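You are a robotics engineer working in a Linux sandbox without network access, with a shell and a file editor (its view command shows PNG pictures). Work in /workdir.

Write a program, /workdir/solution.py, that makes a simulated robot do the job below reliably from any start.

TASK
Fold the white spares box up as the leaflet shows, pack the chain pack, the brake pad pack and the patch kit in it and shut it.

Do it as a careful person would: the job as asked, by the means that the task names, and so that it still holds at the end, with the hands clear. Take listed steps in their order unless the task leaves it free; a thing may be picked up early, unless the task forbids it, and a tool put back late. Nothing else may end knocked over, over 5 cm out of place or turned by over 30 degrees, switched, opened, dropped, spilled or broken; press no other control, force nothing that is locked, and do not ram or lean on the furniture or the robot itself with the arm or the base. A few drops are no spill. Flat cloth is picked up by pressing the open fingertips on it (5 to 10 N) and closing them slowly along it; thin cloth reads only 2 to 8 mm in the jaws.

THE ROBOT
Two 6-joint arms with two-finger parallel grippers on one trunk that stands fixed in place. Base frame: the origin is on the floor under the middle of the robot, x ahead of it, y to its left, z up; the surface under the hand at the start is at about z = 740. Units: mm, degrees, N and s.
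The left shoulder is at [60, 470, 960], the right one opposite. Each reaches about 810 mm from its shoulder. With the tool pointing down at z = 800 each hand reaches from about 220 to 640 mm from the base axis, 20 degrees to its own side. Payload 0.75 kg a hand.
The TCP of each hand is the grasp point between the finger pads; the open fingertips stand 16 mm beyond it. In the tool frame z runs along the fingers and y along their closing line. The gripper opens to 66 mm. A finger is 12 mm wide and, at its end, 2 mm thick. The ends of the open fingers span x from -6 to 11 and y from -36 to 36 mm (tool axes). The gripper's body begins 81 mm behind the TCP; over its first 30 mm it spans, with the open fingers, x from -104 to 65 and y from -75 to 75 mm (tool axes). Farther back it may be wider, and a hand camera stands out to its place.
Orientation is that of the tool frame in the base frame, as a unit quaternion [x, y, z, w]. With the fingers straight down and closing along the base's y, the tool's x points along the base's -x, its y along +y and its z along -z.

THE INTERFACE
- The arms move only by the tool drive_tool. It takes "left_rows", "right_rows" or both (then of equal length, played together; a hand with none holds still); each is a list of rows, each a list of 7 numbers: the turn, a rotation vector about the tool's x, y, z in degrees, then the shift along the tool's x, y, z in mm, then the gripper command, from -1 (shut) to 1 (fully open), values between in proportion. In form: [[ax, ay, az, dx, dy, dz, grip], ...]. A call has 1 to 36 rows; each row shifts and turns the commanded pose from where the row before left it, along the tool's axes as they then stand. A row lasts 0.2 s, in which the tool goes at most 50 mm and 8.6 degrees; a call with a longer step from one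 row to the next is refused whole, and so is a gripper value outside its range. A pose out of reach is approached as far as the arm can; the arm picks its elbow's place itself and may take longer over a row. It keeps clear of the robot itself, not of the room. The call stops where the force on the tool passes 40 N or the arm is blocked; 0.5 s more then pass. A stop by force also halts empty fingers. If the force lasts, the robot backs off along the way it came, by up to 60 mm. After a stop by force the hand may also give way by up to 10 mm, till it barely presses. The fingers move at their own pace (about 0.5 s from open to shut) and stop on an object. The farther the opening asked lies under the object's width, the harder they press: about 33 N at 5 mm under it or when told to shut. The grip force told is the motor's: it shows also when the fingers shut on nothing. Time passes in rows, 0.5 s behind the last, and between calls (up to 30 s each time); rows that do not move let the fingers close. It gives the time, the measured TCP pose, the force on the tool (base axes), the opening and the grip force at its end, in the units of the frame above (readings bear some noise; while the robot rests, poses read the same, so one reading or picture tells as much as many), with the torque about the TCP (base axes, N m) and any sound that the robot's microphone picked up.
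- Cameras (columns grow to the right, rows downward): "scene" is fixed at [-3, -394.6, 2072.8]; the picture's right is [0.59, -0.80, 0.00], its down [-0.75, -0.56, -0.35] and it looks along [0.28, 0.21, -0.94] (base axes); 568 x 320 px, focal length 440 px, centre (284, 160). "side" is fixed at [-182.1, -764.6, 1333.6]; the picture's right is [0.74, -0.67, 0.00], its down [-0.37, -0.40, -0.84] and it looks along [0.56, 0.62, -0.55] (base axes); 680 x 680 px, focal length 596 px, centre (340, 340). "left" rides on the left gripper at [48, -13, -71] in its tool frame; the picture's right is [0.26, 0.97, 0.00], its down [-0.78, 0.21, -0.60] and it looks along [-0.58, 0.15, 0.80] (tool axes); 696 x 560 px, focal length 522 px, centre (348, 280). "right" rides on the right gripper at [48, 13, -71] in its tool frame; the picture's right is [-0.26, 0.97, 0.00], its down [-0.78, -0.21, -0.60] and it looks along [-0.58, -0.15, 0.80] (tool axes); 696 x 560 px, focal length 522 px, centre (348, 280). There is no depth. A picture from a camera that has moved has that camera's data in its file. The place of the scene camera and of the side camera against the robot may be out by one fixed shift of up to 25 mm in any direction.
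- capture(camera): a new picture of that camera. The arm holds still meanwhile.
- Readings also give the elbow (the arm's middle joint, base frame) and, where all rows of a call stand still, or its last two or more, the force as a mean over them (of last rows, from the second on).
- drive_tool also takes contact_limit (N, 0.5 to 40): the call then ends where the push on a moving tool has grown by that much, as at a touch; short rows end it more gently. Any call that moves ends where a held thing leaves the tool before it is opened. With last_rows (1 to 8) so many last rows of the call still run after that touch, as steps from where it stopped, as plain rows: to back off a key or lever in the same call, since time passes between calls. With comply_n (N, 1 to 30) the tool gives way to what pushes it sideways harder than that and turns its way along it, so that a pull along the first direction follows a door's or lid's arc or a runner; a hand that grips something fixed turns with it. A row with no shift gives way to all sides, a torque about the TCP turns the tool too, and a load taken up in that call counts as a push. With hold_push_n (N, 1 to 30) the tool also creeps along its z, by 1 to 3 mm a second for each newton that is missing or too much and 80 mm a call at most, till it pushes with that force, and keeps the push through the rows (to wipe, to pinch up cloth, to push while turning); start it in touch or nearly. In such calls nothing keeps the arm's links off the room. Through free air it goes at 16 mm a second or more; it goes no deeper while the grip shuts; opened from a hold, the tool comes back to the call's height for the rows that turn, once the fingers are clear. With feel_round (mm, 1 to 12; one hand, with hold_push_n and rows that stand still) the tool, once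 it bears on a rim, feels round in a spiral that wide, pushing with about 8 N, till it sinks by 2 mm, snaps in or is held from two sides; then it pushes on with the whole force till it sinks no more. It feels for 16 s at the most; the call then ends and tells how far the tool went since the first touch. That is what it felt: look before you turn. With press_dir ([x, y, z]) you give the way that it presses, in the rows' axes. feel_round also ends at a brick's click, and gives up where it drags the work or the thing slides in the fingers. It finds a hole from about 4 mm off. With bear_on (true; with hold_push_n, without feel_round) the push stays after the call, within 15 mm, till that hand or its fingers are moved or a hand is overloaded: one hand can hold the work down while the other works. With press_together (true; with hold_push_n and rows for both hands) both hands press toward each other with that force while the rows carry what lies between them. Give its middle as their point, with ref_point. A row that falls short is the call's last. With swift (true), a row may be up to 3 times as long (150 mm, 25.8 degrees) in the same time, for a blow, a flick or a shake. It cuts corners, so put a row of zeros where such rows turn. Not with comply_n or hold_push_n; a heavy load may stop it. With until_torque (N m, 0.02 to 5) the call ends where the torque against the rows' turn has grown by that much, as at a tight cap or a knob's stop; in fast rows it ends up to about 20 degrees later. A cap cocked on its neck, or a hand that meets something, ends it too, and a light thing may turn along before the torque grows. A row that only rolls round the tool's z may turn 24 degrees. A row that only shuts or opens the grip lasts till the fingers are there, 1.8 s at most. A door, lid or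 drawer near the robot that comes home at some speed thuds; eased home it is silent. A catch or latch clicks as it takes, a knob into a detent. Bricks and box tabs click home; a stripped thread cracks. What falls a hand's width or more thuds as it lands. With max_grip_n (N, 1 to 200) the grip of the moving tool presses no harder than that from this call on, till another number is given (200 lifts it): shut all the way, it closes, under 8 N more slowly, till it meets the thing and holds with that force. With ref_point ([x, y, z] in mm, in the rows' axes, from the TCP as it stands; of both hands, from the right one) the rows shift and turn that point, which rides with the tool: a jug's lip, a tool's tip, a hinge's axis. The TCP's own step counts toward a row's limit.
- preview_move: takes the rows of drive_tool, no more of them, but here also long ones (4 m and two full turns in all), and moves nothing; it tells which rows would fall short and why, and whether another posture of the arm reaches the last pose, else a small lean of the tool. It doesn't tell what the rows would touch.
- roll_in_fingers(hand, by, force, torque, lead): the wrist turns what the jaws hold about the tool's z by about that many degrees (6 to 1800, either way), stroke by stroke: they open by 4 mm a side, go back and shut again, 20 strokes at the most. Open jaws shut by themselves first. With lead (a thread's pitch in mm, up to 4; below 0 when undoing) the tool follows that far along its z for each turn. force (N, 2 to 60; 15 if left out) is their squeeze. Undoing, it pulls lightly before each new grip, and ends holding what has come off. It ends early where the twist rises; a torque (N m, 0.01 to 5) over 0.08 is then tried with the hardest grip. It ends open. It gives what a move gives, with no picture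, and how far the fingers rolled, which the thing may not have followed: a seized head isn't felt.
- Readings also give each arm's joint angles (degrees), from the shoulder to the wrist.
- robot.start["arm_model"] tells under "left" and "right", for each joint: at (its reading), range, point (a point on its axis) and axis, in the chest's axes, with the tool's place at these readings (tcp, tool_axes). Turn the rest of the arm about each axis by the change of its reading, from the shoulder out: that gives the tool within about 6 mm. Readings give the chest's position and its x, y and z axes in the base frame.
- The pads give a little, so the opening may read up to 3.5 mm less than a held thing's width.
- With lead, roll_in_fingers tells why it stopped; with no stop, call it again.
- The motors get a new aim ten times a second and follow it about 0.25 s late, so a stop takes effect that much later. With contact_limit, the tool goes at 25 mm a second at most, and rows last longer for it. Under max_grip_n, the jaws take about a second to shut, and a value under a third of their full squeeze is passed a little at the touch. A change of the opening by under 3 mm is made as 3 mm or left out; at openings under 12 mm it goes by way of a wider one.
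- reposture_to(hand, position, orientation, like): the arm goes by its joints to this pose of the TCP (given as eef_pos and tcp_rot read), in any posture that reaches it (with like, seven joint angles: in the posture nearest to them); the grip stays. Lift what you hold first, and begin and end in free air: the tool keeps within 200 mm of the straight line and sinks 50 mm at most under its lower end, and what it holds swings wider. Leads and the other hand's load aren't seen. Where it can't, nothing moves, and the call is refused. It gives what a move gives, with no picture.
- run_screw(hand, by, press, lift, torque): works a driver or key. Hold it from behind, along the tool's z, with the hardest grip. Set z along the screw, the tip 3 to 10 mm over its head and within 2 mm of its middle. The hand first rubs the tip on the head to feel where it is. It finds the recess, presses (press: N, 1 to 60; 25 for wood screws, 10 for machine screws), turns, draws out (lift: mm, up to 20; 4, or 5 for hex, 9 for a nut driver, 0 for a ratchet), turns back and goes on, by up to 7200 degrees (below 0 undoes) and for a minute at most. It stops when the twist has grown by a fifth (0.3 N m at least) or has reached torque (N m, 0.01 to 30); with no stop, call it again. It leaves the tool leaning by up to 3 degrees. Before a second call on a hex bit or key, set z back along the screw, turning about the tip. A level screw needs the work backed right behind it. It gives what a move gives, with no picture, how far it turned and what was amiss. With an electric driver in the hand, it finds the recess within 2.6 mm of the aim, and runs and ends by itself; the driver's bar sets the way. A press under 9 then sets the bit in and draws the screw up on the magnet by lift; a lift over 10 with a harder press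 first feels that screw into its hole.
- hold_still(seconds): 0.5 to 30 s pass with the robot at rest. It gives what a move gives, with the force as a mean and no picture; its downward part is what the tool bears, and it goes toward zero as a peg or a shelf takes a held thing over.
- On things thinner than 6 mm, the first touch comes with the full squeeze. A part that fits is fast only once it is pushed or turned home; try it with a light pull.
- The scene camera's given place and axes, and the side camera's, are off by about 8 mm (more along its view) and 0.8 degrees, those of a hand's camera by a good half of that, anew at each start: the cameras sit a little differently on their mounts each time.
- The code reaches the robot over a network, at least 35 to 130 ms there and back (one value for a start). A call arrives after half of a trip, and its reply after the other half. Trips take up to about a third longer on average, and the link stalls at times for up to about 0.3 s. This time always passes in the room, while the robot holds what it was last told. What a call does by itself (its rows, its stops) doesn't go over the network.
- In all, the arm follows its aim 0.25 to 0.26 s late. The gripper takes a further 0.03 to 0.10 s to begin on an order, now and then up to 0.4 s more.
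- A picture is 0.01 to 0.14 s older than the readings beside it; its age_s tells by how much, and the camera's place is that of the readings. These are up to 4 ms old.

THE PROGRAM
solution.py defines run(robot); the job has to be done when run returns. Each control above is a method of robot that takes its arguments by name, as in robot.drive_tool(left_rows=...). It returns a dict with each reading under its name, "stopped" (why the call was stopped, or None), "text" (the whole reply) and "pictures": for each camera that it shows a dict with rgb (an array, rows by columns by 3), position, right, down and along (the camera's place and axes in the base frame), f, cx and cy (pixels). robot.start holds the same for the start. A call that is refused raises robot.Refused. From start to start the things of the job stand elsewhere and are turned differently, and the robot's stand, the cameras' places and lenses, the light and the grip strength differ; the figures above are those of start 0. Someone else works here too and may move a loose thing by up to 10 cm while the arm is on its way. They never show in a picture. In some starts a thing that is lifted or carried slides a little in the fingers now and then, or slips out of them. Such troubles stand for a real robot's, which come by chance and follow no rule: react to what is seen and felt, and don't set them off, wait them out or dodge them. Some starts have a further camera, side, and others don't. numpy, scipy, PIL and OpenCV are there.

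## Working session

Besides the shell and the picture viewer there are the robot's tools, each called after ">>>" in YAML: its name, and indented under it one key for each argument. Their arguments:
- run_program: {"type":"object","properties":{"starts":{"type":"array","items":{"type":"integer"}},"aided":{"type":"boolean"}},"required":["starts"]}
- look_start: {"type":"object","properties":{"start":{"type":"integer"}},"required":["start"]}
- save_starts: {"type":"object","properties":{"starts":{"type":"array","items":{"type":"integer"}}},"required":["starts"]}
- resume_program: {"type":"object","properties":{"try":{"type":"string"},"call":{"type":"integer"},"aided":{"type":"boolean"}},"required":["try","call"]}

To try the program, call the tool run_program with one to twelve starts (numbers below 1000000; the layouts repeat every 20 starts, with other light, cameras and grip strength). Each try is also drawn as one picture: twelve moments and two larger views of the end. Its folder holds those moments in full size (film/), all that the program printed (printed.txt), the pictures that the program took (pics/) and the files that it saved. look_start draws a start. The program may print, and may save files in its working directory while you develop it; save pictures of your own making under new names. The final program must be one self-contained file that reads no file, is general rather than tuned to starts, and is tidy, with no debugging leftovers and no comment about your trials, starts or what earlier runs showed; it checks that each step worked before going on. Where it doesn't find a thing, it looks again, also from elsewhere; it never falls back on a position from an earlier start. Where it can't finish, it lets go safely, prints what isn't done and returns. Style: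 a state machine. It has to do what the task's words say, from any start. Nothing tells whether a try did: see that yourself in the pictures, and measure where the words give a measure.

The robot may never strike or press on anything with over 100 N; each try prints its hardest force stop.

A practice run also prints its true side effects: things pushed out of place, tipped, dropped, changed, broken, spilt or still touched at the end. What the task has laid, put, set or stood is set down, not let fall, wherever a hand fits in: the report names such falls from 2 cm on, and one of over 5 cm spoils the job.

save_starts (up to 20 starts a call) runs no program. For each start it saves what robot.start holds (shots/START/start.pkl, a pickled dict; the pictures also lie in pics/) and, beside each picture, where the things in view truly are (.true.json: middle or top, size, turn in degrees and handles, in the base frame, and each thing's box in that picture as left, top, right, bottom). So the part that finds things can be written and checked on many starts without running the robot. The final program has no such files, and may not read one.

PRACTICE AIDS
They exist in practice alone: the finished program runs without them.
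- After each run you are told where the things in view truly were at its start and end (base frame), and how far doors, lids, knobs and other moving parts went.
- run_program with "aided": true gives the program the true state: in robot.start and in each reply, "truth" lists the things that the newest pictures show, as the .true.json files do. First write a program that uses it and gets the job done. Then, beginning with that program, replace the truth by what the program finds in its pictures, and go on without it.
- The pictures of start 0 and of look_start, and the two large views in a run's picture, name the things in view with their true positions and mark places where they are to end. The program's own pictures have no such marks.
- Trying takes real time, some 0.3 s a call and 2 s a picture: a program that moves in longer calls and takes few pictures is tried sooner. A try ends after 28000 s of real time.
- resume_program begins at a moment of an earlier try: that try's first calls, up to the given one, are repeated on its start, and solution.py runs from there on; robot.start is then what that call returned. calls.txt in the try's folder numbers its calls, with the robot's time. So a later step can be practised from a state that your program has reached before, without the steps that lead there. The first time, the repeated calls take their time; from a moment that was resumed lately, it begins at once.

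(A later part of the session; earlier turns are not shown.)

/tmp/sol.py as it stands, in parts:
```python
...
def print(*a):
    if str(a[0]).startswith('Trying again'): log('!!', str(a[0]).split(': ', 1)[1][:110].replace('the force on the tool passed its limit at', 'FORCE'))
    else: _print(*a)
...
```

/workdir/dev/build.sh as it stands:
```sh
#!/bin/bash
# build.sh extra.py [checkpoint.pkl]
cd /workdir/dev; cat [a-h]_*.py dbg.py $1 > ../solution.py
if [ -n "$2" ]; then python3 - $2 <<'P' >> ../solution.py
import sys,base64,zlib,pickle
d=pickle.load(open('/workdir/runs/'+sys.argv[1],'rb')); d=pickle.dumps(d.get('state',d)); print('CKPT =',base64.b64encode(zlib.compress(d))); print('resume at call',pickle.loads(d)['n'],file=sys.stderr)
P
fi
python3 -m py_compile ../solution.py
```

```bash
cd /workdir/dev; cat dbg.py; cat pr.sh z.py
```

```text
# ---- development helpers
import base64, json, pickle, time, zlib
from PIL import Image
np.set_printoptions(suppress=True, precision=1, linewidth=200)
TRUE_NAMES = {'front wall': 'front', 'wall top': 'rim', 'inner wall': 'inner', 'back wall': 'back', 'lid': 'lid', 'lid flap': 'flap',
              'left side': 'far side', 'right side': 'near side', 'left front ear': 'far front ear', 'left back ear': 'far back ear',
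              'right front ear': 'near front ear', 'right back ear': 'near back ear', 'left lid wing': 'far wing', 'right lid wing': 'near wing'}
SHORT = {n: ''.join(w[0] for w in n.split()).upper() if ' ' in n else n for n in CREASES}
def true_values(things):
    v = {}; piv = {}
    for t in things or []:
        n = t['name'].replace('white spares box', '').strip()
        if n == '' and 'centre' in t:
            v.update(x=t['centre'][0], y=t['centre'][1], yaw=wrap(t['yaw'] + 180), tilt=t['tilt'])
        elif n in TRUE_NAMES: v[TRUE_NAMES[n]] = t['now']; piv[TRUE_NAMES[n]] = np.array(t['pivot'])
    if 'x' in v and not v['tilt']:
        b = Box(**{k: x for k, x in v.items() if k != 'tilt'})
        P = [(b.crease(n)[0][:2], p[:2], b.crease(n)[1][:2]) for n, p in piv.items() if n in ('front', 'back', 'far side', 'near side') or
             (abs(v.get('back', 9)) + abs(v.get('lid', 9)) < 1 and n in ('lid', 'flap', 'far wing', 'near wing'))]
        A = [[1, 0, 0], [0, 1, 0], [0, 0, 1]]; y = [0, 0, 0]
        for m, p, a in P:
            d = m - b.origin[:2]
            for nrm in [vec(-a[1], a[0])] + ([a] if abs((p - m) @ a) < 3 else []):
                A.append([*nrm, np.radians(nrm @ (-d[1], d[0]))]); y.append((p - m) @ nrm)
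        s = np.linalg.lstsq(np.array(A), np.array(y), rcond=None)[0]
        v['x'] += s[0]; v['y'] += s[1]; v['yaw'] += s[2]
    return v
def brief(v):
    return ' '.join(f"{SHORT.get(k,k)}={x:.0f}" for k, x in v.items() if k in ('x', 'y', 'yaw') or (k not in ('z','roll','pitch') and abs(x) > 1.5))
def overlay(fit):
    fit.apply(np.r_[fit.values - fit.prior, np.zeros(6 * len(fit.views))]); ims = []; n = 0
    for view, e in zip(fit.views, fit.edges):
        im = np.ascontiguousarray((view.rgb * np.where(view.hidden > 0, .7, 1)[..., None]).astype(np.uint8))
        for i, q in enumerate(view.project(place(fit.box, e.panel, e.flat))):
            c = ((255, 0, 0) if e.polarity[i] else (255, 0, 255)) if not fit.hit[n + i] else (0, 200, 0) if e.polarity[i] else (0, 120, 255)
            cv2.circle(im, (int(q[0]), int(q[1])), 2 if view.rgb.shape[0] > 400 else 0, c, -1)
        n += len(e.panel); ims.append(im)
    return ims


class Spy:
    """Wraps the robot: keeps the newest truth and counts calls."""
    def __init__(s, robot):
        s.r = robot; s.start = robot.start; s.Refused = robot.Refused; s.T = {}; s.last = robot.start; s.things = {}; s.n = 0; s.pic = None
        s.see(robot.start)
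    def see(s, reply):
        s.fresh = true_values(reply.get('truth')); s.T.update(s.fresh)
        for t in reply.get('truth') or []: s.things[t['name']] = t
        return reply
    def capture(s, camera): s.n += 1; r = s.see(s.r.capture(camera=camera)); s.pic = r['pictures'][camera]; return r
    def drive_tool(s, **k): s.n += 1; s.last = s.see(s.r.drive_tool(**k)); return s.last
    def hold_still(s, **k): s.n += 1; s.last = s.see(s.r.hold_still(**k)); return s.last
    def reposture_to(s, **k): s.n += 1; s.last = s.see(s.r.reposture_to(**k)); return s.last
    def __getattr__(s, n): return getattr(s.r, n)

def state_of(job):
    S = job.sight
    return dict(n=job.body.robot.n, T=dict(job.body.robot.T), sight={k: copy.deepcopy(v) for k, v in S.__dict__.items() if k not in ('body', 'look', 'fit', 'healed', 'belied')},
                job={k: copy.deepcopy(v) for k, v in job.__dict__.items() if isinstance(v, (dict, list, set, int, float, str, tuple, np.ndarray)) and k not in ('arms',)},
                arms={h: {k: (dict(v.__dict__) if k == 'aim' else copy.deepcopy(v)) for k, v in a.__dict__.items()} for h, a in job.body.arms.items()})
def load_state(job, st):
    job.sight.guesses = []
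    if st['job']['state'] in list(STEPS)[5:]: job.folds.clicks_due = 0
    job.body.robot.n = st['n']; job.body.robot.T = {**st['T'], **job.body.robot.T}; job.sight.__dict__.update(st['sight']); job.__dict__.update(st['job'])
    for h, a in job.body.arms.items():
        for k, v in st['arms'][h].items():
            if k == 'aim': a.aim.__dict__.update(v)
            else: setattr(a, k, v)
def checkpoint(job, name):
    pickle.dump(state_of(job), open(f'ck_{name}.pkl', 'wb')); flush(f'== {name} @{job.body.robot.n} t={job.body.robot.last["time_s"]:.0f}')
def restore(job):
    if 'CKPT' in globals(): load_state(job, pickle.loads(zlib.decompress(base64.b64decode(CKPT)))); return True
def errors_of(job, k=1):
    S, T = job.sight, job.body.robot.T
    err = {n: S.box[n] - x for n, x in T.items() if n not in ('tilt', 'inner')}
    if 'inner' in T: err['inner'] = bend(S.box, 'inner') - T['inner'] - T['rim']
    return {n: e for n, e in err.items() if abs(e) > max(k * (11 if n in 'xy' else 2.2 if n == 'yaw' else 10 if n == 'rim' else 5), 3 * S.doubt(n))}
def take_truth(job, names=None):
    S = job.sight
    for k, x in job.body.robot.T.items():
        if k != 'tilt' and (names is None or k in names or (k in ('rim', 'inner') and {'rim', 'inner'} & set(names))): S.expect(k, x, 3 if k in 'xy' else 1 if k == 'yaw' else 1.5)
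def shorten(e): return ' '.join(f'{SHORT.get(k,k)}{x:+.0f}' for k, x in e.items())
def watch(job, fix=True):
    """Logs each look and each act; with the truth at hand it reports errors and (fix) mends gross ones."""
    S, r, look, inspect = job.sight, job.body.robot, job.sight.look, job.lookout.inspect
    def spy_look(*cameras, **k):
        st = state_of(job); shots = {c: r.capture(camera=c) for c in cameras}; r.capture = lambda camera: shots[camera]
        try: ok = look(*cameras, **k)
        finally: del r.capture
        pics = {c: {n: (cv2.imencode('.png', v)[1] if n == 'rgb' else v) for n, v in shot['pictures'][c].items()} for c, shot in shots.items()}
        pickle.dump(dict(state=st, pics=pics, kw=k, T=dict(r.T), ok=ok), open(f'look_{r.n:03d}.pkl', 'wb'))
        err = errors_of(job) if r.n > 12 else {}
        if ok is False or (ok and err and err.keys() != WRONG.keys()): log(f"<{r.n}{''.join(c[0] for c in cameras)}", shorten(err) if ok else 'NOFIT', '>')
        if ok: WRONG.clear(); WRONG.update(err)
        return ok
    def spy_inspect():
        n = r.n
        try: inspect()
        finally:
            err = errors_of(job, 1.8)
            if err and fix: log('FIX', shorten(err)); take_truth(job, err)
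            T = r.T or job.sight.box.values; new = {k: x for k, x in T.items() if abs(x - SEEN.get(k, 0)) > (4 if k in 'xy' else 2) and k not in ('z', 'roll', 'pitch')}; SEEN.update(new)
            flush(n, ACT[0], '>', ' '.join(f'{SHORT.get(k,k)}={x:.0f}' for k, x in new.items()), '|' * ((r.n - n) // 3 - 0)); ACT[0] = ''
    S.look = spy_look; job.lookout.inspect = spy_inspect
    def named(obj, name):
        f = getattr(obj, name)
        def g(*a, **k): ACT[0] += name[:5] + ' ' + (SHORT.get(a[0], a[0][:5]) + ' ' if a and isinstance(a[0], str) else ''); return f(*a, **k)
        setattr(obj, name, g)
    for name in 'thumb_stroke fold_over pinch_and_lean shove carry fold_ear lever_inner_wall roll_front press_tabs_again lift_lid raise_lid shut_lid'.split(): named(job.folds, name)
WRONG, SEEN, ACT = {}, {}, ['']
LOG = []
def log(*a): LOG.append(' '.join(str(x) for x in a))
def flush(*a):
    with open('log.txt', 'a') as f: _print(*a, *LOG, file=f)
    LOG.clear()
_print = print
def print(*a):
    if str(a[0]).startswith('Trying again'): log('!!', str(a[0]).split(': ', 1)[1][:110].replace('the force on the tool passed its limit at', 'FORCE'))
    else: _print(*a)
def where(self, H, name):
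    arm = self.arms['right']; d = arm.pose().tip(H.inner) - H.origin
    T = self.body.robot.T; extra = f"{T['front']:.0f},{T['rim']:.0f},{T['inner']:.0f}" if name in ('inner', 'front') else f"{T.get(name, -1):.0f}"
    log(f"{extra}/g{arm.gap:.0f}/N{arm.squeeze:.0f}/A{d@H.out:.0f}/F{arm.force[2]:.0f}")
def show(self, k):
    T = self.body.robot.T; arm = self.arms['left']; P = arm.pose(); H = Hinge(self.sight.box, 'front'); a, b = (P.tip(f) - H.origin for f in (1, -1))
    lean = np.degrees(np.arctan2(P.R[:, 2] @ H.out, -P.R[:, 2] @ H.up))
    log(f"{k}:{T['front']:.0f},{T['rim']:.0f},{T['inner']:.0f}/{T['far side']:.0f},{T['near side']:.0f} g{arm.gap:.0f}N{arm.squeeze:.0f}i{b@H.up:.0f}")
JOB, LAGS = [], []
def begin(job): pass
STOP, FIX, SETBACKS, TURNS = "done", False, 12, MOST_TURNS
def run(robot):
    job = Job(Spy(robot)); watch(job, FIX); restore(job); JOB.append(job)
    globals()['MOST_TURNS'] = TURNS
    if 'CKPT' in globals(): job.turns.clear(); SEEN.update(job.body.robot.T)
    if STOP != 'done': setattr(job, STOP, lambda: 'done')
    recover = job.recover; left = [SETBACKS]
    def limited():
        left[0] -= 1
        if left[0] <= 0: raise StopIteration
        recover()
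    job.recover = limited; roll = job.folds.roll_front; rolls = []
    def few_rolls():
        rolls.append(1)
        if len(rolls) > 2: raise StopIteration
        return roll()
    job.folds.roll_front = few_rolls
    try:
        if not begin(job): job.run()
    except StopIteration: pass
    finally: flush(brief(job.body.robot.T)); pickle.dump(LAGS, open('lags.pkl', 'wb'))
#!/bin/bash
# pr.sh run [width] : the log
cut -c1-${2:-150} /workdir/runs/$1*/log.txt
STOP='done'
```

```bash
cd /workdir; head -5 runs/112_start214/calls.txt | cut -c1-220; grep -n -i "stop\|reach" runs/112_start214/calls.txt | head -12 | cut -c1-200; wc -l runs/112_start21[48]/calls.txt; ls runs/112_start214/pics | head; cat dev/replay.py dev/mont.py dev/picsat.py dev/rawlook.py; df -h /workdir | tail -1; nproc
```

```text
1 0.8 s reposture_to
2 1.6 s reposture_to
3 1.6 s capture
4 4.6 s capture
5 4.8 s capture
 1153 runs/112_start214/calls.txt
  779 runs/112_start218/calls.txt
 1932 total
000_left.json
000_left.png
000_right.json
000_right.png
000_scene.json
000_scene.png
000_side.json
000_side.png
003_scene.json
003_scene.png
"""replay.py out.png run/look_NNN.pkl ... : refits logged looks offline and draws them"""
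import sys,glob,types
src=''.join(open(f).read() for f in sorted(glob.glob('/workdir/dev/[a-h]_*.py'))+['/workdir/dev/dbg.py']); exec(compile(src,'sol','exec'))
def load(path):
    d=pickle.load(open(path if path.startswith('/') else '/workdir/runs/'+path,'rb')); st=d['state']
    if 'pic' in d: d['pics']={d['camera']:d['pic']}; d['kw']={'least':12}
    pics={c:{**p,'rgb':cv2.imdecode(p['rgb'],1)} for c,p in d['pics'].items()}
    robot=types.SimpleNamespace(T={},capture=lambda camera:{'pictures':pics})
    body=types.SimpleNamespace(robot=robot,arms={})
    for h in HANDS:
        a=Arm.__new__(Arm); a.aim=Pose.__new__(Pose); body.arms[h]=a
    S=Sight.__new__(Sight); S.body=body
    job=types.SimpleNamespace(body=body,sight=S,folds=types.SimpleNamespace()); load_state(job,st)
    return S,d
def errors(box,T): return ' '.join(f'{SHORT.get(k,k)}{box[k]-x:+.1f}' for k,x in T.items() if k!='tilt' and abs(box[k]-x)>(1.9 if k in('x','y') else .7 if k=='yaw' else 2.5))
if __name__=='__main__':
    ims=[]
    for p in sys.argv[2:]:
        if '.pkl' not in p: a,b=p.split('/'); p=glob.glob(f'/workdir/runs/{a}*/look_{b}.pkl')[0]
        S,d=load(p); before=errors(S.box,d['T']); ok=S.look(*d['pics'],**d['kw']); f=S.fit
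        print(p[14:],ok,f.count,round(f.share,2),round(f.surprise),'| before',before,'| after',errors(f.box,d['T']))
        ims+=[cv2.resize(im,(464,373),interpolation=cv2.INTER_AREA) if len(ims)+len(sys.argv)>4 else cv2.resize(im,(696,560)) for im in overlay(f)]
    n=3 if len(sys.argv)>4 else 2; ims=[cv2.resize(im,(464,373) if n==3 else (696,560)) for im in ims]
    while len(ims)%n: ims.append(ims[0]*0)
    Image.fromarray(np.vstack([np.hstack(ims[i:i+n]) for i in range(0,len(ims),n)])).save(sys.argv[1])
import sys
from PIL import Image, ImageDraw
def mont(files,out,cols=3,rot=0,scale=1.0):
    ims=[Image.open(f).convert('RGB').rotate(rot) for f in files]
    ims=[i.resize((int(i.width*scale),int(i.height*scale)),Image.LANCZOS) for i in ims]
    w=max(i.width for i in ims);h=max(i.height for i in ims)
    W=Image.new('RGB',(w*cols,h*((len(ims)+cols-1)//cols)))
    for k,i in enumerate(ims):
        ImageDraw.Draw(i).text((3,3),files[k].split('/')[-1],fill=(255,255,0))
        W.paste(i,((k%cols)*w,(k//cols)*h))
    W.save(out)
if __name__=='__main__':
    mont(sys.argv[5:],sys.argv[1],int(sys.argv[2]),int(sys.argv[3]),float(sys.argv[4]))
"""picsat.py out RUN call... : the pictures that these capture calls took"""
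import sys,glob,re
from mont import mont
out,files=sys.argv[1],[]
for spec in sys.argv[2:]:
    run,calls=spec.split('/'); d=glob.glob(f'/workdir/runs/{run}*')[0]
    caps=[int(l.split()[0]) for l in open(d+'/calls.txt') if 'capture' in l]
    pics=sorted(glob.glob(d+'/pics/*.png'),key=lambda p:int(p.split('/')[-1].split('_')[0]))
    pics=pics[len(pics)-len(caps):]
    files+=[pics[min(range(len(caps)),key=lambda i:abs(caps[i]-int(c)))] for c in calls.split(',')]
print(files); mont(files,out,3,0,0.62)
import sys,glob,pickle,cv2,numpy as np
from PIL import Image
ims=[]
for p in sys.argv[2:]:
    a,b=p.split('/'); d=pickle.load(open(glob.glob(f'/workdir/runs/{a}*/look_{b}.pkl')[0],'rb'))
    for c,pic in d['pics'].items(): ims.append(cv2.resize(cv2.imdecode(pic['rgb'],1),(464,373),interpolation=cv2.INTER_AREA))
while len(ims)%3: ims.append(ims[0]*0)
Image.fromarray(np.vstack([np.hstack(ims[i:i+3]) for i in range(0,len(ims),3)])).save(sys.argv[1])
/dev/vda        252G   15G   68G  18% /
2
```

```bash
cd /workdir/dev; cat b_vision.py
```

```text
# ---------------------------------------------------------------- pictures

def sample(image, pixels, order=1):
    return map_coordinates(image, [pixels[..., 1] - 0.5, pixels[..., 0] - 0.5], order=order, cval=np.nan)


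class View:
    """A picture with its camera's pose, which is uncertain by `doubt` (mm, degrees) about `pivot`."""

    def __init__(self, picture, R, position, doubt, pivot=None):
        self.rgb = picture["rgb"].astype(np.float32)
        self.f, self.centre = picture["f"], vec(picture["cx"], picture["cy"])
        self.R0, self.position0 = R, np.asarray(position, float)
        self.pivot = self.position0 if pivot is None else pivot
        self.doubt = np.repeat(np.asarray(doubt, float), 3)
        self.hidden = np.zeros(self.rgb.shape[:2], np.float32)
        red, self.light = (cv2.GaussianBlur(np.log(self.rgb[..., k] + 25), (0, 0), 0.8) for k in (0, 2))
        self.card = 1.4 * (self.light - 0.75 * red)          # even in shade, card is bluer than the bench
        self.correct(np.zeros(6))

    def correct(self, error):
        self.error = error
        turn = from_rotvec(error[3:])
        self.R = turn @ self.R0
        self.position = self.pivot + turn @ (self.position0 - self.pivot) + error[:3]

    def project(self, points):
        c = (points - self.position) @ self.R
        return self.centre + self.f * c[..., :2] / np.maximum(c[..., 2:], 1.0)

    def hide(self, parts, margin):
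        """Marks what these convex parts cover."""
        mask = np.zeros(self.hidden.shape, np.uint8)
        for part in parts:
            depth = (part - self.position) @ self.R[:, 2] - 8
            ahead, behind = np.flatnonzero(depth > 0), np.flatnonzero(depth <= 0)
            if len(ahead):
                cuts = [part[i] + (part[j] - part[i]) * depth[i] / (depth[i] - depth[j]) for i in ahead for j in behind]
                pixels = self.project(np.vstack([part[ahead], *cuts])).clip(-2e4, 2e4)
                cv2.fillConvexPoly(mask, cv2.convexHull(pixels.astype(np.int32)), 1)
        self.hidden = np.maximum(self.hidden, cv2.dilate(mask, np.ones((2 * margin + 1,) * 2, np.uint8)))

    def shows(self, pixels):
        return sample(self.hidden, pixels, 0) == 0


def edge_peaks(image, pixels, normals, reach, polarity):
    """The three strongest steps along each normal: their offsets and strengths."""
    offsets = np.arange(-reach - 1, reach + 1.1, 0.5 if reach < 12 else 1.0)
    step = offsets[1] - offsets[0]
    slope = np.gradient(sample(image, pixels[:, None] + normals[:, None] * offsets[:, None]), step, axis=1)
    slope = np.nan_to_num(np.where(polarity[:, None] == 0, abs(slope), slope * polarity[:, None]))
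    before, here, after = slope[:, :-2], slope[:, 1:-1], slope[:, 2:]
    peaks = np.where((here > before) & (here >= after) & (here > 0), here, 0)
    best = np.argsort(-peaks, axis=1)[:, :3]
    before, here, after, strength = (np.take_along_axis(a, best, 1) for a in (before, here, after, peaks))
    shift = 0.5 * (before - after) / np.minimum(before - 2 * here + after, -1e-9)
    return offsets[1:-1][best] + step * shift.clip(-1, 1), strength


# ---------------------------------------------------------------- where a hand's camera really sits

MOUNT = {hand: (frame(vec(-0.5772, -0.153 * s, 0.8021), vec(-0.7753, -0.2057 * s, -0.5971)), vec(48.1, 12.7 * s, -70.7))
         for hand, s in MIRROR.items()}
FINGER_EDGES = [((5.8, 0.18, 16.68), (-0.7, 0.08, 16.48)), ((7.8, 3.1, 14.7), (13.7, 14.7, -13.3)),
                ((-3.1, 0.3, 14.0), (-14.7, 3.5, -18.6))]


def find_mount(hand, picture, gap):
    """The camera's pose in the tool frame, from the outlines of the open fingers, and the share that fits."""
    t = np.linspace(0, 1, 12)[:, None]
    points = np.vstack([np.add(a, np.subtract(b, a) * t) for a, b in FINGER_EDGES]) + (0, gap / 2, 0)
    along = np.repeat([unit(np.subtract(b, a)) for a, b in FINGER_EDGES], len(t), 0)
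    points, along = (np.vstack([a * (1, -1, 1), a]) for a in (points, along))
    view = View(picture, *MOUNT[hand], (3.5, 0.4))
    bright = cv2.GaussianBlur(np.log(view.rgb.max(2) + 25), (0, 0), 0.8)
    pixels = view.project(points)
    middles = np.repeat(pixels.reshape(2, -1, 2).mean(1), len(points) // 2, 0)
    normals = unit((view.project(points + 0.1 * along) - pixels)[:, ::-1] * (-1, 1))
    normals *= np.sign(((pixels - middles) * normals).sum(1))[:, None]
    coarse = cv2.GaussianBlur(bright, (0, 0), 2.5)
    shifts = cuboid(*[np.arange(-12, 12.1, 1.0)] * 3)
    tried = view.project(points[::2] - shifts[:, None])
    steps = np.nan_to_num(sample(coarse, tried + 4 * normals[::2]) - sample(coarse, tried - 4 * normals[::2]))
    view.correct(np.r_[shifts[np.tanh(3 * steps).sum(1).argmax()], 0, 0, 0])
    for reach in (10, 5, 3):
        pixels = view.project(points)
        offsets, strength = edge_peaks(bright, pixels, normals, reach, np.ones(len(points)))
        found = pixels + normals * offsets[:, :1]
        for _ in range(4):
            miss = ((found - view.project(points)) * normals).sum(1)
            weight = (strength[:, 0] > 0.02) / (1 + (4 * miss / reach) ** 2) ** 2 / 0.4 ** 2
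            J = view_jacobian(view, points, pixel_gradient(view, points, normals))
            H = J.T @ (J * weight[:, None]) + np.diag(view.doubt ** -2)
            view.correct(view.error + np.linalg.solve(H, J.T @ (weight * miss) - view.error / view.doubt ** 2))
    return (view.R, view.position), np.mean((abs(miss) < 1.2) & (strength[:, 0] > 0.02))


def pixel_gradient(view, points, normals):
    """How far each point's picture moves along its normal when the point moves."""
    c = (points - view.position) @ view.R
    inward = -(normals * c[:, :2]).sum(1) / c[:, 2]
    return np.column_stack([normals, inward]) * (view.f / c[:, 2:]) @ view.R.T


def view_jacobian(view, points, gradient):
    return -np.hstack([gradient, np.radians(np.cross(points - view.pivot, gradient))])


# ---------------------------------------------------------------- fitting the box to pictures

def make_edge_points():
    """Points along the panels' outlines: panel, flat place, outward direction and the crease they lie on, if any."""
    rows = []
    for index, (name, (_, _, _, outline)) in enumerate(PANELS.items()):
        creases = [c for c in CREASES if c == name or PANELS[c][0] == name]
        for loop in [outline] + (SLOTS if name == "base" else []):
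            for a, b in zip(loop, np.roll(loop, -1, 0)):
                length, along = np.linalg.norm(b - a), unit(b - a)
                on = [c for c in creases if max(abs(np.cross(vec(*p, CARD / 2) - PANELS[c][1], PANELS[c][2])[2])
                                                for p in (a, b)) < 0.1]
                if length > 8:
                    for t in np.linspace(3, length - 3, max(2, int(length / 5))):
                        rows.append((index, *(a + along * t), along[1], -along[0], CREASES.index(on[0]) if on else -1))
    rows = np.array(rows)
    flat = np.column_stack([rows[:, 1:3], np.full(len(rows), CARD / 2)])
    return rows[:, 0].astype(int), flat, np.column_stack([rows[:, 3:5], np.zeros(len(rows))]), rows[:, 5].astype(int)


EDGE_PANEL, EDGE_FLAT, EDGE_OUT, EDGE_CREASE = make_edge_points()


def carries(crease, panel):
    return panel is not None and (panel == crease or carries(crease, PANELS[panel][0]))


CARRIED = {crease: np.array([carries(crease, panel) for panel in PANELS]) for crease in CREASES}


def inside(outline, points):
    a, b = outline, np.roll(outline, -1, 0)
    x, y = points[:, :1], points[:, 1:2]
    crosses = (a[:, 1] > y) != (b[:, 1] > y)
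    return (crosses & (x < a[:, 0] + (y - a[:, 1]) * (b[:, 0] - a[:, 0]) / (b[:, 1] - a[:, 1] + 1e-9))).sum(1) % 2 == 1


def first_hit(box, eye, targets):
    """For each ray from the eye through a target: how far beyond the target it meets card, and which panel."""
    distance = np.linalg.norm(targets - eye, axis=1)
    rays = (targets - eye) / distance[:, None]
    nearest, which = np.full(len(targets), np.inf), np.full(len(targets), -1)
    for index, (name, (R, t)) in enumerate(box.placed.items()):
        start, local = (eye - t) @ R, rays @ R
        outline = PANELS[name][3]
        for w in (0, CARD):
            length = (w - start[2]) / np.where(abs(local[:, 2]) < 1e-6, 1e-6, local[:, 2])
            spot = start[:2] + local[:, :2] * length[:, None]
            hit = (length > 0) & (length < nearest) & (spot > outline.min(0)).all(1) & (spot < outline.max(0)).all(1)
            hit[hit] = inside(outline, spot[hit])
            if name == "base":
                hit[hit] = ~(inside(SLOTS[0], spot[hit]) | inside(SLOTS[1], spot[hit]))
            nearest[hit], which[hit] = length[hit], index
    return nearest - distance, which


def place(box, panels, flat):
    R, t = (np.array(a)[panels] for a in zip(*box.placed.values()))
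    return np.einsum("nij,nj->ni", R, flat) + t


class Edges:
    """The outlines of the box's faces, and the ridges of its folds, that a view should show."""

    def __init__(self, box, view, everywhere=False):
        panel, flat, out, crease = EDGE_PANEL, EDGE_FLAT, EDGE_OUT, EDGE_CREASE
        middle = place(box, panel, flat)
        outward = place(box, panel, flat + out) - middle
        up = place(box, panel, flat + EZ) - middle
        to_eye = unit(view.position - middle)
        facing = (up * to_eye).sum(1)
        fold = (crease >= 0) & (facing < 0) & (vec(*(box[name] for name in CREASES))[crease] > 25)
        flat = flat + EZ * (np.sign(facing) * CARD / 2)[:, None] + out * fold[:, None]
        points = place(box, panel, flat)
        pixels = view.project(points)
        keep = (abs(facing) > 0.06) & ((points - view.position) @ view.R[:, 2] > 20) & (fold | (crease < 0))
        keep &= everywhere | view.shows(pixels)
        panel, flat, fold, points, pixels, outward, up, to_eye = (
            a[keep] for a in (panel, flat, fold, points, pixels, outward, up, to_eye))
        normals = unit((view.project(points + np.cross(up, outward)) - pixels)[:, ::-1] * (-1, 1))
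        normals *= np.sign(((view.project(points + outward) - pixels) * normals).sum(1))[:, None]
        clear = first_hit(box, view.position, points - 0.6 * outward)[0] > -1.0
        across = unit(outward - to_eye * (outward * to_eye).sum(1)[:, None])
        beyond, behind = first_hit(box, view.position, points + 1.2 * across)
        cut_face = (outward * to_eye).sum(1) > 0.3
        clear &= beyond > -2.0
        clear &= (behind < 0) | (behind == panel) | (beyond > 4) | cut_face
        self.polarity = np.where((behind < 0) | (cut_face & ~fold), -1, 0)[clear]
        self.panel, self.flat, self.points, self.outward, self.pixels, self.normals = (
            a[clear] for a in (panel, flat, points, across, pixels, normals))


def box_jacobian(box, panels, points, gradient):
    columns = [gradient, np.radians(np.cross(points - box.origin, gradient))]
    for name in CREASES:
        point, axis = box.crease(name)
        columns.append(np.radians((np.cross(axis, points - point) * gradient).sum(1)) * CARRIED[name][panels])
    return np.column_stack(columns)


def search_bench(box, view, reach, turn, step):
    """The place on the bench, within this reach and turn, where the box's outline fits the picture best."""
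    edges = Edges(box, view, everywhere=True)
    chosen = np.flatnonzero(edges.polarity)
    chosen = chosen[::max(1, len(chosen) // 120)]
    points, outward = edges.points[chosen] - box.origin, edges.outward[chosen]
    depth = max(100.0, (box.origin - view.position) @ view.R[:, 2])
    blurred = cv2.GaussianBlur(view.card, (0, 0), max(0.8, 0.45 * step * view.f / depth))
    blurred[view.hidden > 0] = np.nan
    offsets = np.arange(-(reach // step), reach // step + 1) * step
    shifts = cuboid(offsets, offsets, (0,))
    best = (-np.inf, None)
    turn_step = step / 3.5
    for angle in np.arange(-(turn // turn_step), turn // turn_step + 1) * turn_step:
        R = rot(EZ, angle)
        within, without = (sample(blurred, view.project(box.origin + (points + side * outward) @ R.T + shifts[:, None]), 0)
                           for side in (-step, step))
        scores = np.nan_to_num(np.tanh(4 * (within - without)) - 0.25).sum(1)
        if scores.max() > best[0]:
            best = (scores.max(), vec(*shifts[scores.argmax(), :2], angle))
    return best[1]


BOX_VALUES = Box.POSE + CREASES
CAMERAS = HANDS + ("scene",)
OF_CAMERA = {name: slice(len(BOX_VALUES) + 6 * k, len(BOX_VALUES) + 6 * k + 6) for k, name in enumerate(CAMERAS)}


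def box_of(values):
    return Box(**dict(zip(BOX_VALUES, values)))


class Fit:
    """Refines a belief (the box's values and the cameras' errors, with their covariance) on the edges in some views.

    Each view has a `camera`, and a `basis` that turns a change of that camera's six values into one of its pose.
    """

    def __init__(self, values, covariance, views, start, reaches):
        self.prior, self.views, count = values, views, len(values)
        stiffness = np.diag(np.concatenate([np.zeros(count)] + [view.doubt ** -2.0 for view in views]))
        stiffness[:count, :count] = np.linalg.inv(covariance)
        x = self.apply(np.r_[start - values, np.zeros(6 * len(views))])
        for reach in reaches:
            found = [self.candidates(view, reach) for view in views]
            for scale in reach * vec(0.6, 0.4, 0.27, 0.2):
                terms = [self.terms(k, *found[k], scale) for k in range(len(views))]
                J, miss, weight, self.hit = (np.concatenate(parts) for parts in zip(*terms))
                H = stiffness + J.T @ (J * weight[:, None])
                x = self.apply(x + np.linalg.solve(H, J.T @ (weight * miss) - stiffness @ x))
        self.covariance = np.linalg.inv(H)[:count, :count]
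        self.edges = [edges for edges, _, _ in found] #dev
        self.panel = np.concatenate([edges.panel for edges, _, _ in found])
        self.outline = np.concatenate([edges.polarity != 0 for edges, _, _ in found])
        self.count, self.sought = int((self.hit & self.outline).sum()), int(self.outline.sum())
        self.share = self.count / max(1, self.sought)
        self.surprise = x @ stiffness @ x
        self.merit = self.count - 0.7 * (self.sought - self.count) + (self.hit - 0.5)[~self.outline].sum() - self.surprise / 2

    def apply(self, x):
        count = len(self.prior)
        self.values = self.prior + x[:count]
        self.box = box_of(self.values)
        for view, own in zip(self.views, x[count:].reshape(-1, 6)):
            view.correct(view.basis @ x[OF_CAMERA[view.camera]] + own)
        return x

    def candidates(self, view, reach):
        edges = Edges(self.box, view)
        offsets, strength = (np.where(edges.polarity[:, None], *pair) for pair in zip(*(
            edge_peaks(image, edges.pixels, edges.normals, reach, edges.polarity) for image in (view.card, view.light))))
        ends = edges.pixels[:, None] + edges.normals[:, None] * offsets[..., None]
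        return edges, offsets, np.where(view.shows(ends), np.clip((strength - 0.006) / 0.03, 0, 1), 0)

    def terms(self, k, edges, offsets, strength, scale):
        """For each edge point of a view: how it moves with the values, its miss, its weight, and whether it was found."""
        view, count = self.views[k], len(self.prior)
        points = place(self.box, edges.panel, edges.flat)
        slack = 0.4 * view.f / np.linalg.norm(points - view.position, axis=1)
        misses = offsets - ((view.project(points) - edges.pixels) * edges.normals).sum(1)[:, None]
        spread = np.hypot(scale, slack)
        weights = strength / (1 + (misses / spread[:, None]) ** 2) ** 2
        best = weights.argmax(1)[:, None]
        miss, weight, seen = (np.take_along_axis(a, best, 1)[:, 0] for a in (misses, weights, strength))
        gradient = pixel_gradient(view, points, edges.normals)
        J = np.zeros((len(points), count + 6 * len(self.views)))
        J[:, :len(BOX_VALUES)] = box_jacobian(self.box, edges.panel, points, gradient)
        J[:, count + 6 * k:count + 6 * k + 6] = by_view = view_jacobian(view, points, gradient)
        J[:, OF_CAMERA[view.camera]] = by_view @ view.basis
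        return J, miss, weight / (2 * spread) ** 2, (abs(miss) < 1.0 + 1.5 * slack) & (seen > 0.1)

    def bears_out(self, crease):
        """Whether the edges of what hangs on this crease were found."""
        own = CARRIED[crease][self.panel]
        return self.hit[own].sum() >= max(6, 0.6 * (own & self.outline).sum())

    def belies(self, crease):
        """Whether the outline of this crease's own panel should show, and doesn't."""
        own = (self.panel == list(PANELS).index(crease)) & self.outline
        return own.sum() >= 10 and self.hit[own].mean() < 0.45
```

```bash
cd /workdir/dev
./build.sh z.py; cd ..; python3 - <<'P'
import re,glob
for r in ('214','218'):
    L=[l.split() for l in open(f'runs/112_start{r}/calls.txt')]
    print(r,len(L))
    ps=sorted(glob.glob(f'runs/112_start{r}/pics/*.png'),key=lambda p:int(p.split('/')[-1].split('_')[0]))
    print(len(ps), sum(l[3]=='capture' for l in L))
P
ls runs/112_start214/film
```

```text
214 1153
286 282
218 779
266 262
00_0s.png
01_61s.png
02_130s.png
03_212s.png
04_335s.png
05_534s.png
06_837s.png
07_1047s.png
08_1295s.png
09_1596s.png
10_2071s.png
11_2500s.png
```

>>> run_program:
  starts: [214,218]
  aided: true

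```text
start 214: the program ran to its end; ended at 1446 s after 607 calls; force stops 0; side effects: none; picture: runs/113_start214/film.png
truly, at the start (base frame, mm): white spares box middle [401.0, -214.0, 741.0], turned 179.0 degrees; chain pack middle [487.0, 89.0, 759.0], turned -79.0 degrees; white spares box inside top [401.0, -216.0, 743.0], turned 179.0 degrees; brake pad pack middle [401.0, 74.0, 758.0], turned -82.0 degrees; patch kit middle [317.0, 59.0, 758.0], turned -86.0 degrees; white spares box right side middle [278.0, -211.0, 741.0], turned to 0.0 degrees (shut 90.0, open 0.0); white spares box right front ear middle [280.0, -104.0, 741.0], turned to -0.0 degrees (shut 90.0, open 0.0); spares board middle [401.0, 74.0, 744.0], turned -80.0 degrees; white spares box front wall middle [403.0, -106.0, 741.0], turned to -0.0 degrees (shut 90.0, open 0.0); white spares box right back ear middle [275.0, -319.0, 741.0], turned to 0.0 degrees (shut 90.0, open 0.0); white spares box wall top middle [404.0, -76.0, 741.0], turned to -0.0 degrees (shut 90.0, open 0.0); white spares box inner wall middle [405.0, -47.0, 741.0], turned to -0.0 degrees (shut 90.0, open 0.0); white spares box back wall middle [398.0, -322.0, 741.0], turned to -0.0 degrees (shut 90.0, open 0.0); white spares box left side middle [524.0, -217.0, 741.0], turned to 0.0 degrees (shut 90.0, open 0.0); white spares box left front ear middle [526.0, -110.0, 741.0], turned to -0.0 degrees (shut 90.0, open 0.0); white spares box right lid wing middle [283.0, -426.0, 741.0], turned to 0.0 degrees (shut 90.0, open 0.0)
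truly, at the end (base frame, mm): white spares box middle [350.0, -126.0, 741.0], turned 177.0 degrees; chain pack middle [403.0, -131.0, 753.0], turned -94.0 degrees; white spares box inside top [350.0, -128.0, 743.0], turned 177.0 degrees; brake pad pack middle [291.0, -118.0, 752.0], turned -92.0 degrees; patch kit middle [345.0, -120.0, 752.0], turned -93.0 degrees; white spares box back wall middle [346.0, -209.0, 768.0], turned to 88.1 degrees (shut 90.0, open 0.0); white spares box right back ear middle [279.0, -201.0, 768.0], turned to 90.0 degrees (shut 90.0, open 0.0); white spares box left back ear middle [414.0, -208.0, 768.0], turned to 89.5 degrees (shut 90.0, open 0.0); white spares box lid middle [350.0, -133.0, 791.0], turned to 94.4 degrees (shut 90.0, open 0.0); spares board middle [401.0, 74.0, 744.0], turned -80.0 degrees; white spares box right lid wing middle [260.0, -126.0, 771.0], turned to 93.6 degrees (shut 90.0, open 0.0); white spares box right side middle [254.0, -122.0, 768.0], turned to 89.7 degrees (shut 90.0, open 0.0); white spares box wall top middle [354.0, -48.0, 795.0], turned to 83.2 degrees (shut 90.0, open 0.0); white spares box left lid wing middle [441.0, -135.0, 771.0], turned to 92.0 degrees (shut 90.0, open 0.0); white spares box left side middle [447.0, -131.0, 768.0], turned to 89.7 degrees (shut 90.0, open 0.0); white spares box right front ear middle [287.0, -45.0, 768.0], turned to 89.6 degrees (shut 90.0, open 0.0)
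truly, parts that move: white spares box right side turns from 90 (shut) to 0 (open) degrees: 0 at the start, 0 to 145.7 on the way, 89.7 at the end; white spares box right front ear turns from 90 (shut) to 0 (open) degrees: -0 at the start, -22 to 151.1 on the way, 89.6 at the end; white spares box front wall turns from 90 (shut) to 0 (open) degrees: -0 at the start, -3.4 to 90.5 on the way, 89.5 at the end; white spares box right back ear turns from 90 (shut) to 0 (open) degrees: 0 at the start, -22.3 to 157.7 on the way, 90 at the end; white spares box wall top turns from 90 (shut) to 0 (open) degrees: -0 at the start, -0.1 to 137.6 on the way, 83.2 at the end; white spares box inner wall turns from 90 (shut) to 0 (open) degrees: -0 at the start, -0 to 105.2 on the way, 96 at the end; white spares box back wall turns from 90 (shut) to 0 (open) degrees: -0 at the start, -1 to 90.5 on the way, 88.1 at the end; white spares box left side turns from 90 (shut) to 0 (open) degrees: 0 at the start, 0 to 148.1 on the way, 89.7 at the end
The box is folded, packed and shut.

start 218: the program ran to its end; ended at 1358 s after 565 calls; force stops 0; side effects: none; picture: runs/113_start218/film.png
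truly, at the start (base frame, mm): white spares box middle [369.0, -249.0, 741.0], turned 179.0 degrees; chain pack middle [494.0, 96.0, 759.0], turned -82.0 degrees; white spares box inside top [369.0, -250.0, 743.0], turned 179.0 degrees; brake pad pack middle [406.0, 86.0, 758.0], turned -86.0 degrees; patch kit middle [322.0, 77.0, 758.0], turned -89.0 degrees; spares board middle [406.0, 86.0, 744.0], turned -84.0 degrees; white spares box inner wall middle [371.0, -81.0, 741.0], turned to -0.0 degrees (shut 90.0, open 0.0); white spares box wall top middle [371.0, -110.0, 741.0], turned to -0.0 degrees (shut 90.0, open 0.0); white spares box back wall middle [368.0, -357.0, 741.0], turned to -0.0 degrees (shut 90.0, open 0.0); white spares box front wall middle [371.0, -140.0, 741.0], turned to -0.0 degrees (shut 90.0, open 0.0); white spares box left side middle [493.0, -250.0, 741.0], turned to 0.0 degrees (shut 90.0, open 0.0); white spares box left back ear middle [491.0, -357.0, 741.0], turned to 0.0 degrees (shut 90.0, open 0.0); white spares box right front ear middle [248.0, -140.0, 741.0], turned to -0.0 degrees (shut 90.0, open 0.0); white spares box right side middle [246.0, -247.0, 741.0], turned to 0.0 degrees (shut 90.0, open 0.0); box leaflet middle [651.0, -272.0, 873.0], turned -92.0 degrees; white spares box left front ear middle [494.0, -142.0, 741.0], turned to -0.0 degrees (shut 90.0, open 0.0)
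truly, at the end (base frame, mm): white spares box middle [349.0, -133.0, 741.0], turned 177.0 degrees; chain pack middle [399.0, -136.0, 753.0], turned -94.0 degrees; white spares box inside top [349.0, -135.0, 743.0], turned 177.0 degrees; brake pad pack middle [294.0, -122.0, 752.0], turned -92.0 degrees; patch kit middle [346.0, -126.0, 752.0], turned -93.0 degrees; white spares box back wall middle [345.0, -216.0, 768.0], turned to 87.8 degrees (shut 90.0, open 0.0); white spares box right back ear middle [278.0, -208.0, 768.0], turned to 89.8 degrees (shut 90.0, open 0.0); white spares box left back ear middle [412.0, -215.0, 768.0], turned to 89.6 degrees (shut 90.0, open 0.0); white spares box lid middle [349.0, -140.0, 791.0], turned to 94.7 degrees (shut 90.0, open 0.0); spares board middle [406.0, 86.0, 744.0], turned -84.0 degrees; white spares box right lid wing middle [257.0, -133.0, 771.0], turned to 91.0 degrees (shut 90.0, open 0.0); white spares box right side middle [253.0, -128.0, 768.0], turned to 89.7 degrees (shut 90.0, open 0.0); white spares box wall top middle [353.0, -55.0, 795.0], turned to 85.5 degrees (shut 90.0, open 0.0); white spares box left lid wing middle [440.0, -142.0, 771.0], turned to 91.2 degrees (shut 90.0, open 0.0); white spares box left side middle [446.0, -138.0, 768.0], turned to 89.7 degrees (shut 90.0, open 0.0); white spares box right front ear middle [286.0, -51.0, 768.0], turned to 89.6 degrees (shut 90.0, open 0.0)
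truly, parts that move: white spares box inner wall turns from 90 (shut) to 0 (open) degrees: -0 at the start, -0 to 103.9 on the way, 93.7 at the end; white spares box wall top turns from 90 (shut) to 0 (open) degrees: -0 at the start, -0.1 to 140.5 on the way, 85.5 at the end; white spares box back wall turns from 90 (shut) to 0 (open) degrees: -0 at the start, -0.8 to 90.5 on the way, 87.8 at the end; white spares box front wall turns from 90 (shut) to 0 (open) degrees: -0 at the start, -2.6 to 90.5 on the way, 89.5 at the end; white spares box left side turns from 90 (shut) to 0 (open) degrees: 0 at the start, 0 to 148.4 on the way, 89.7 at the end; white spares box left back ear turns from 90 (shut) to 0 (open) degrees: 0 at the start, -28.6 to 156.5 on the way, 89.6 at the end; white spares box right front ear turns from 90 (shut) to 0 (open) degrees: -0 at the start, -22.6 to 151.1 on the way, 89.6 at the end; white spares box right side turns from 90 (shut) to 0 (open) degrees: 0 at the start, 0 to 146 on the way, 89.7 at the end
The box is folded, packed and shut.
```

```bash
cd /workdir; cat runs/113_start214/log.txt | cut -c1-170; python3 - <<'P'
import glob
for r in ('214','218'):
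    L=[l.split() for l in open(f'runs/112_start{r}/calls.txt')]
    caps=[(int(l[0]),float(l[1])) for l in L if l[3]=='capture']
    ps=sorted(glob.glob(f'runs/112_start{r}/pics/*.png'),key=lambda p:int(p.split('/')[-1].split('_')[0]))[4:]
    print(r,' '.join(f"{p.split('/')[-1].split('_')[0]}{p.split('_')[-1][0]}@{t:.0f}" for p,(n,t) in zip(ps,caps) if (r=='214' and 300<t<1150) or (r=='218' and 750<t<1300)))
    print([ (c[0],p.split('/')[-1]) for c,p in list(zip(caps,ps))[100:103]])
P
```

```text
== sides @21 t=47
28 thumb FS  > x=387 y=-215  s1F17 1/g49/N0/A-14/F28
37 thumb FS  > x=372 yaw=-2  s2F17 2/g46/N0/A-12/F30
46 thumb FS  > x=359 FS=2 | s1F15 2/g48/N0/A-9/F22
54 shove lid  > x=383 y=-219 yaw=1 
63 thumb FS  > x=357 FS=19  s1F16 45/g50/N7/A-14/F28
70 shove lid  > x=376 yaw=3 
79 thumb FS  > x=361 y=-224 FS=27  s0F16 61/g47/N10/A-10/F20
86 shove front  > x=390 y=-219 yaw=0 
95 thumb FS  > x=386 FS=55  s10F25 110/g28/N0/A-15/F17
103 fold_ FS  > x=378 FS=68  a34 pk120 116/g30/N0/A-36/F8
114 pinch FS  > y=-225 FS=88 FFE=-13 FBE=-13  148/g4/N7/A-34/F16
123 carry  > x=401 |
133 thumb NS  > x=409 y=-221 NS=20  s2F23 47/g49/N7/A1/F20
142 thumb NS  > x=423 yaw=-2 NS=36  s2F23 79/g49/N9/A-11/F28
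150 carry  > x=410 
158 fold_ NS  > x=414 NS=75  a21 pk120 127/g17/N0/A-19/F23
169 pinch NS  > NS=87 NFE=-9 NBE=-9  146/g4/N7/A-32/F14
== ears @171 t=391
177 carry  > x=374 y=-243 |
196 fold_ FFE  > x=370 FFE=90  151
214 fold_ NFE  > NFE=90  151
224 fold_ FBE  > FBE=93  156
234 fold_ NBE  > NBE=94  158
== rim @236 t=584
245 thumb inner  > y=-263 inner=10  s-0F15 -0,14,32/g53/N8/A-8/F23
259 lever  > rim=44 inner=13 | -0,84,28
274 lever  > yaw=-0 rim=82 | -0,138,24 <277lr rim-17 >
284 thumb front  > y=-278  s7F25 5,105,14/g48/N0/A-5/F19
292 carry  > y=-253 
301 thumb front  > y=-270 front=3  s7F23 11,103,14/g49/N0/A-6/F15
310 thumb front  > y=-282 yaw=3 front=18  s8F28 45,92,13/g51/N10/A-5/F19
318 carry  > y=-253 yaw=1 
327 thumb front  > y=-267 front=40  s7F25 74,82,13/g43/N0/A-9/F18
== front @329 t=802
335 carry  > x=341 y=-135 yaw=-3 |
== turned @351 t=848 a:71,82,13/89,87 g66N1i89 [ 1.  4. -3.] b:78,87,22/90,90 g47N0i51 e:89,98,62/90,90 g28N1i9
360 roll_  > NS=89 front=90 inner=96 | 1:89,93,68/90,90 g27N25i6 -14:89,71,103/89,89 g15N25i7 7:90,69,104/89,89 g16N27i6 -14:90,74,105/89,89 g15N28i7 7:90,81,98/89,89 g13
== wings @363 t=872
369 carry  > x=394 y=-139 yaw=-15 |
380 thumb FW  > x=386 FW=5  s1F18 5/g39/N0/A-21/F31
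389 thumb FW  > x=375 yaw=-18 FW=27  s2F17 58/g47/N10/A-20/F30
397 carry  > x=394 
406 thumb FW  > x=390 yaw=-21 FW=62  s11F19 121/g19/N0/A-21/F16
414 fold_ FW  > x=386 FW=93  a43 pk158 156/g24/N1/A-45/F5
422 carry  > x=399 yaw=0 
430 carry  >  
440 thumb NW  > NW=23  s2F21 54/g47/N6/A-6/F28
449 thumb NW  > NW=53  s2F24 104/g32/N0/A-17/F22
457 fold_ NW  > x=403 NW=93  a37 pk158 156/g20/N0/A-36/F12
465 fold_ NW  >   a50 pk159 158/g28/N0/A-49/F11
== flap @467 t=1093
474 thumb flap  > y=-132 flap=22  s1F28 52/g46/N6/A-4/F23 <476lr NW-5 >
483 thumb flap  > flap=54  s1F27 103/g33/N0/A-17/F21
491 fold_ flap  > flap=72  a37 pk126 122/g30/N0/A-35/F21
== lid @493 t=1157
499 carry  > x=350 y=-125 yaw=-3 |
517 lift_  > back=21 
526 raise  > back=42  90,13,72/y-125 [-2.  1.]
528  >  |
== packs @532 t=1269
== shut @584 t=1340 chl1.17 [0. 1. 0.] 0 chl1.05 [-0.  0.  0.] 0 err [ 1.6 -1.6  1.7] g51.6 chr1.00 [-1. -0.  0.] -1 brl1.20 [-1.  1.  0.] 0 brl1.27 [-1. -0.  0.] 0 err [
601 shut_  > back=86 lid=94 flap=86 | 1:90,67,72/y-122 NW-5 2:86,73,111/y-122 3:86,89,90/y-126 4:86,94,86/y-126 merits 265 187 192 190 301 <605lr flap-34 >
== done @605 t=1418
x=350 y=-126 yaw=-3 NS=90 NFE=90 front=90 NBE=90 rim=83 inner=96 back=88 FS=90 FFE=90 NW=94 lid=94 flap=86 FW=92 FBE=90
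214 179l@306 180r@306 182r@309 189l@326 190r@326 194r@335 200l@356 201r@356 203r@359 212l@387 213r@387 215r@391 221l@399 222r@399 227l@416 233r@430 242r@456 247l@475 252r@482 268l@504 269r@504 272l@515 276r@521 285l@534 286r@535 289l@543 293r@549 302r@576 304r@582 313r@607 317r@618 324l@634 325r@635 327r@642 331l@651 340l@670 341r@670 343r@676 347l@684 356l@713 357r@713 359l@726 360r@726 362l@736 363r@736 365l@742 366r@742 370r@754 376l@765 377r@765 379r@768 383l@777 406l@826 407r@826 409r@836 414l@844 428l@878 429r@879 433r@891 438l@898 439r@898 441r@907 445l@915 460l@948 461r@948 463r@952 467l@960 482l@991 483r@991 485r@995 489l@1003 503l@1036 504r@1036 508r@1049 513l@1055 514r@1056 516r@1061 521l@1067 522r@1067 524r@1077 528l@1086 543l@1118 544r@1118 546r@1122 550l@1130
[(319, '366_right.png'), (322, '370_right.png'), (328, '376_left.png')]
218 355r@754 361l@771 362r@771 365r@778 370l@784 371r@784 373r@790 379l@808 380r@808 382r@810 390l@830 391r@830 393r@836 399l@846 400r@846 402r@849 406l@857 424l@897 425r@897 427r@901 433l@909 434r@909 438r@920 444l@936 445r@936 447r@938 453l@955 454r@955 456r@960 462l@966 463r@966 465r@970 471l@984 472r@984 474r@987 479l@1007 480r@1007 482r@1011 488l@1018 489r@1018 491r@1022 496l@1042 497r@1042 499r@1048 504l@1054 505r@1054 507r@1058 513l@1078 514r@1078 516r@1084 521l@1091 522r@1091 524r@1095 529l@1115 530r@1115 532r@1122 537l@1128 538r@1128 541r@1132 546l@1152 547r@1152 549r@1158 554l@1164 555r@1164 557r@1167 562l@1187 563r@1187 566r@1192 571l@1198 572r@1198 574r@1202 579l@1222 580r@1222 582r@1227 587l@1233 588r@1233 590r@1237 596l@1257 597r@1257 599r@1261 604l@1268 605r@1268 607r@1272 612l@1292 613r@1292 615r@1296
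[(323, '371_right.png'), (325, '373_right.png'), (331, '379_left.png')]
```

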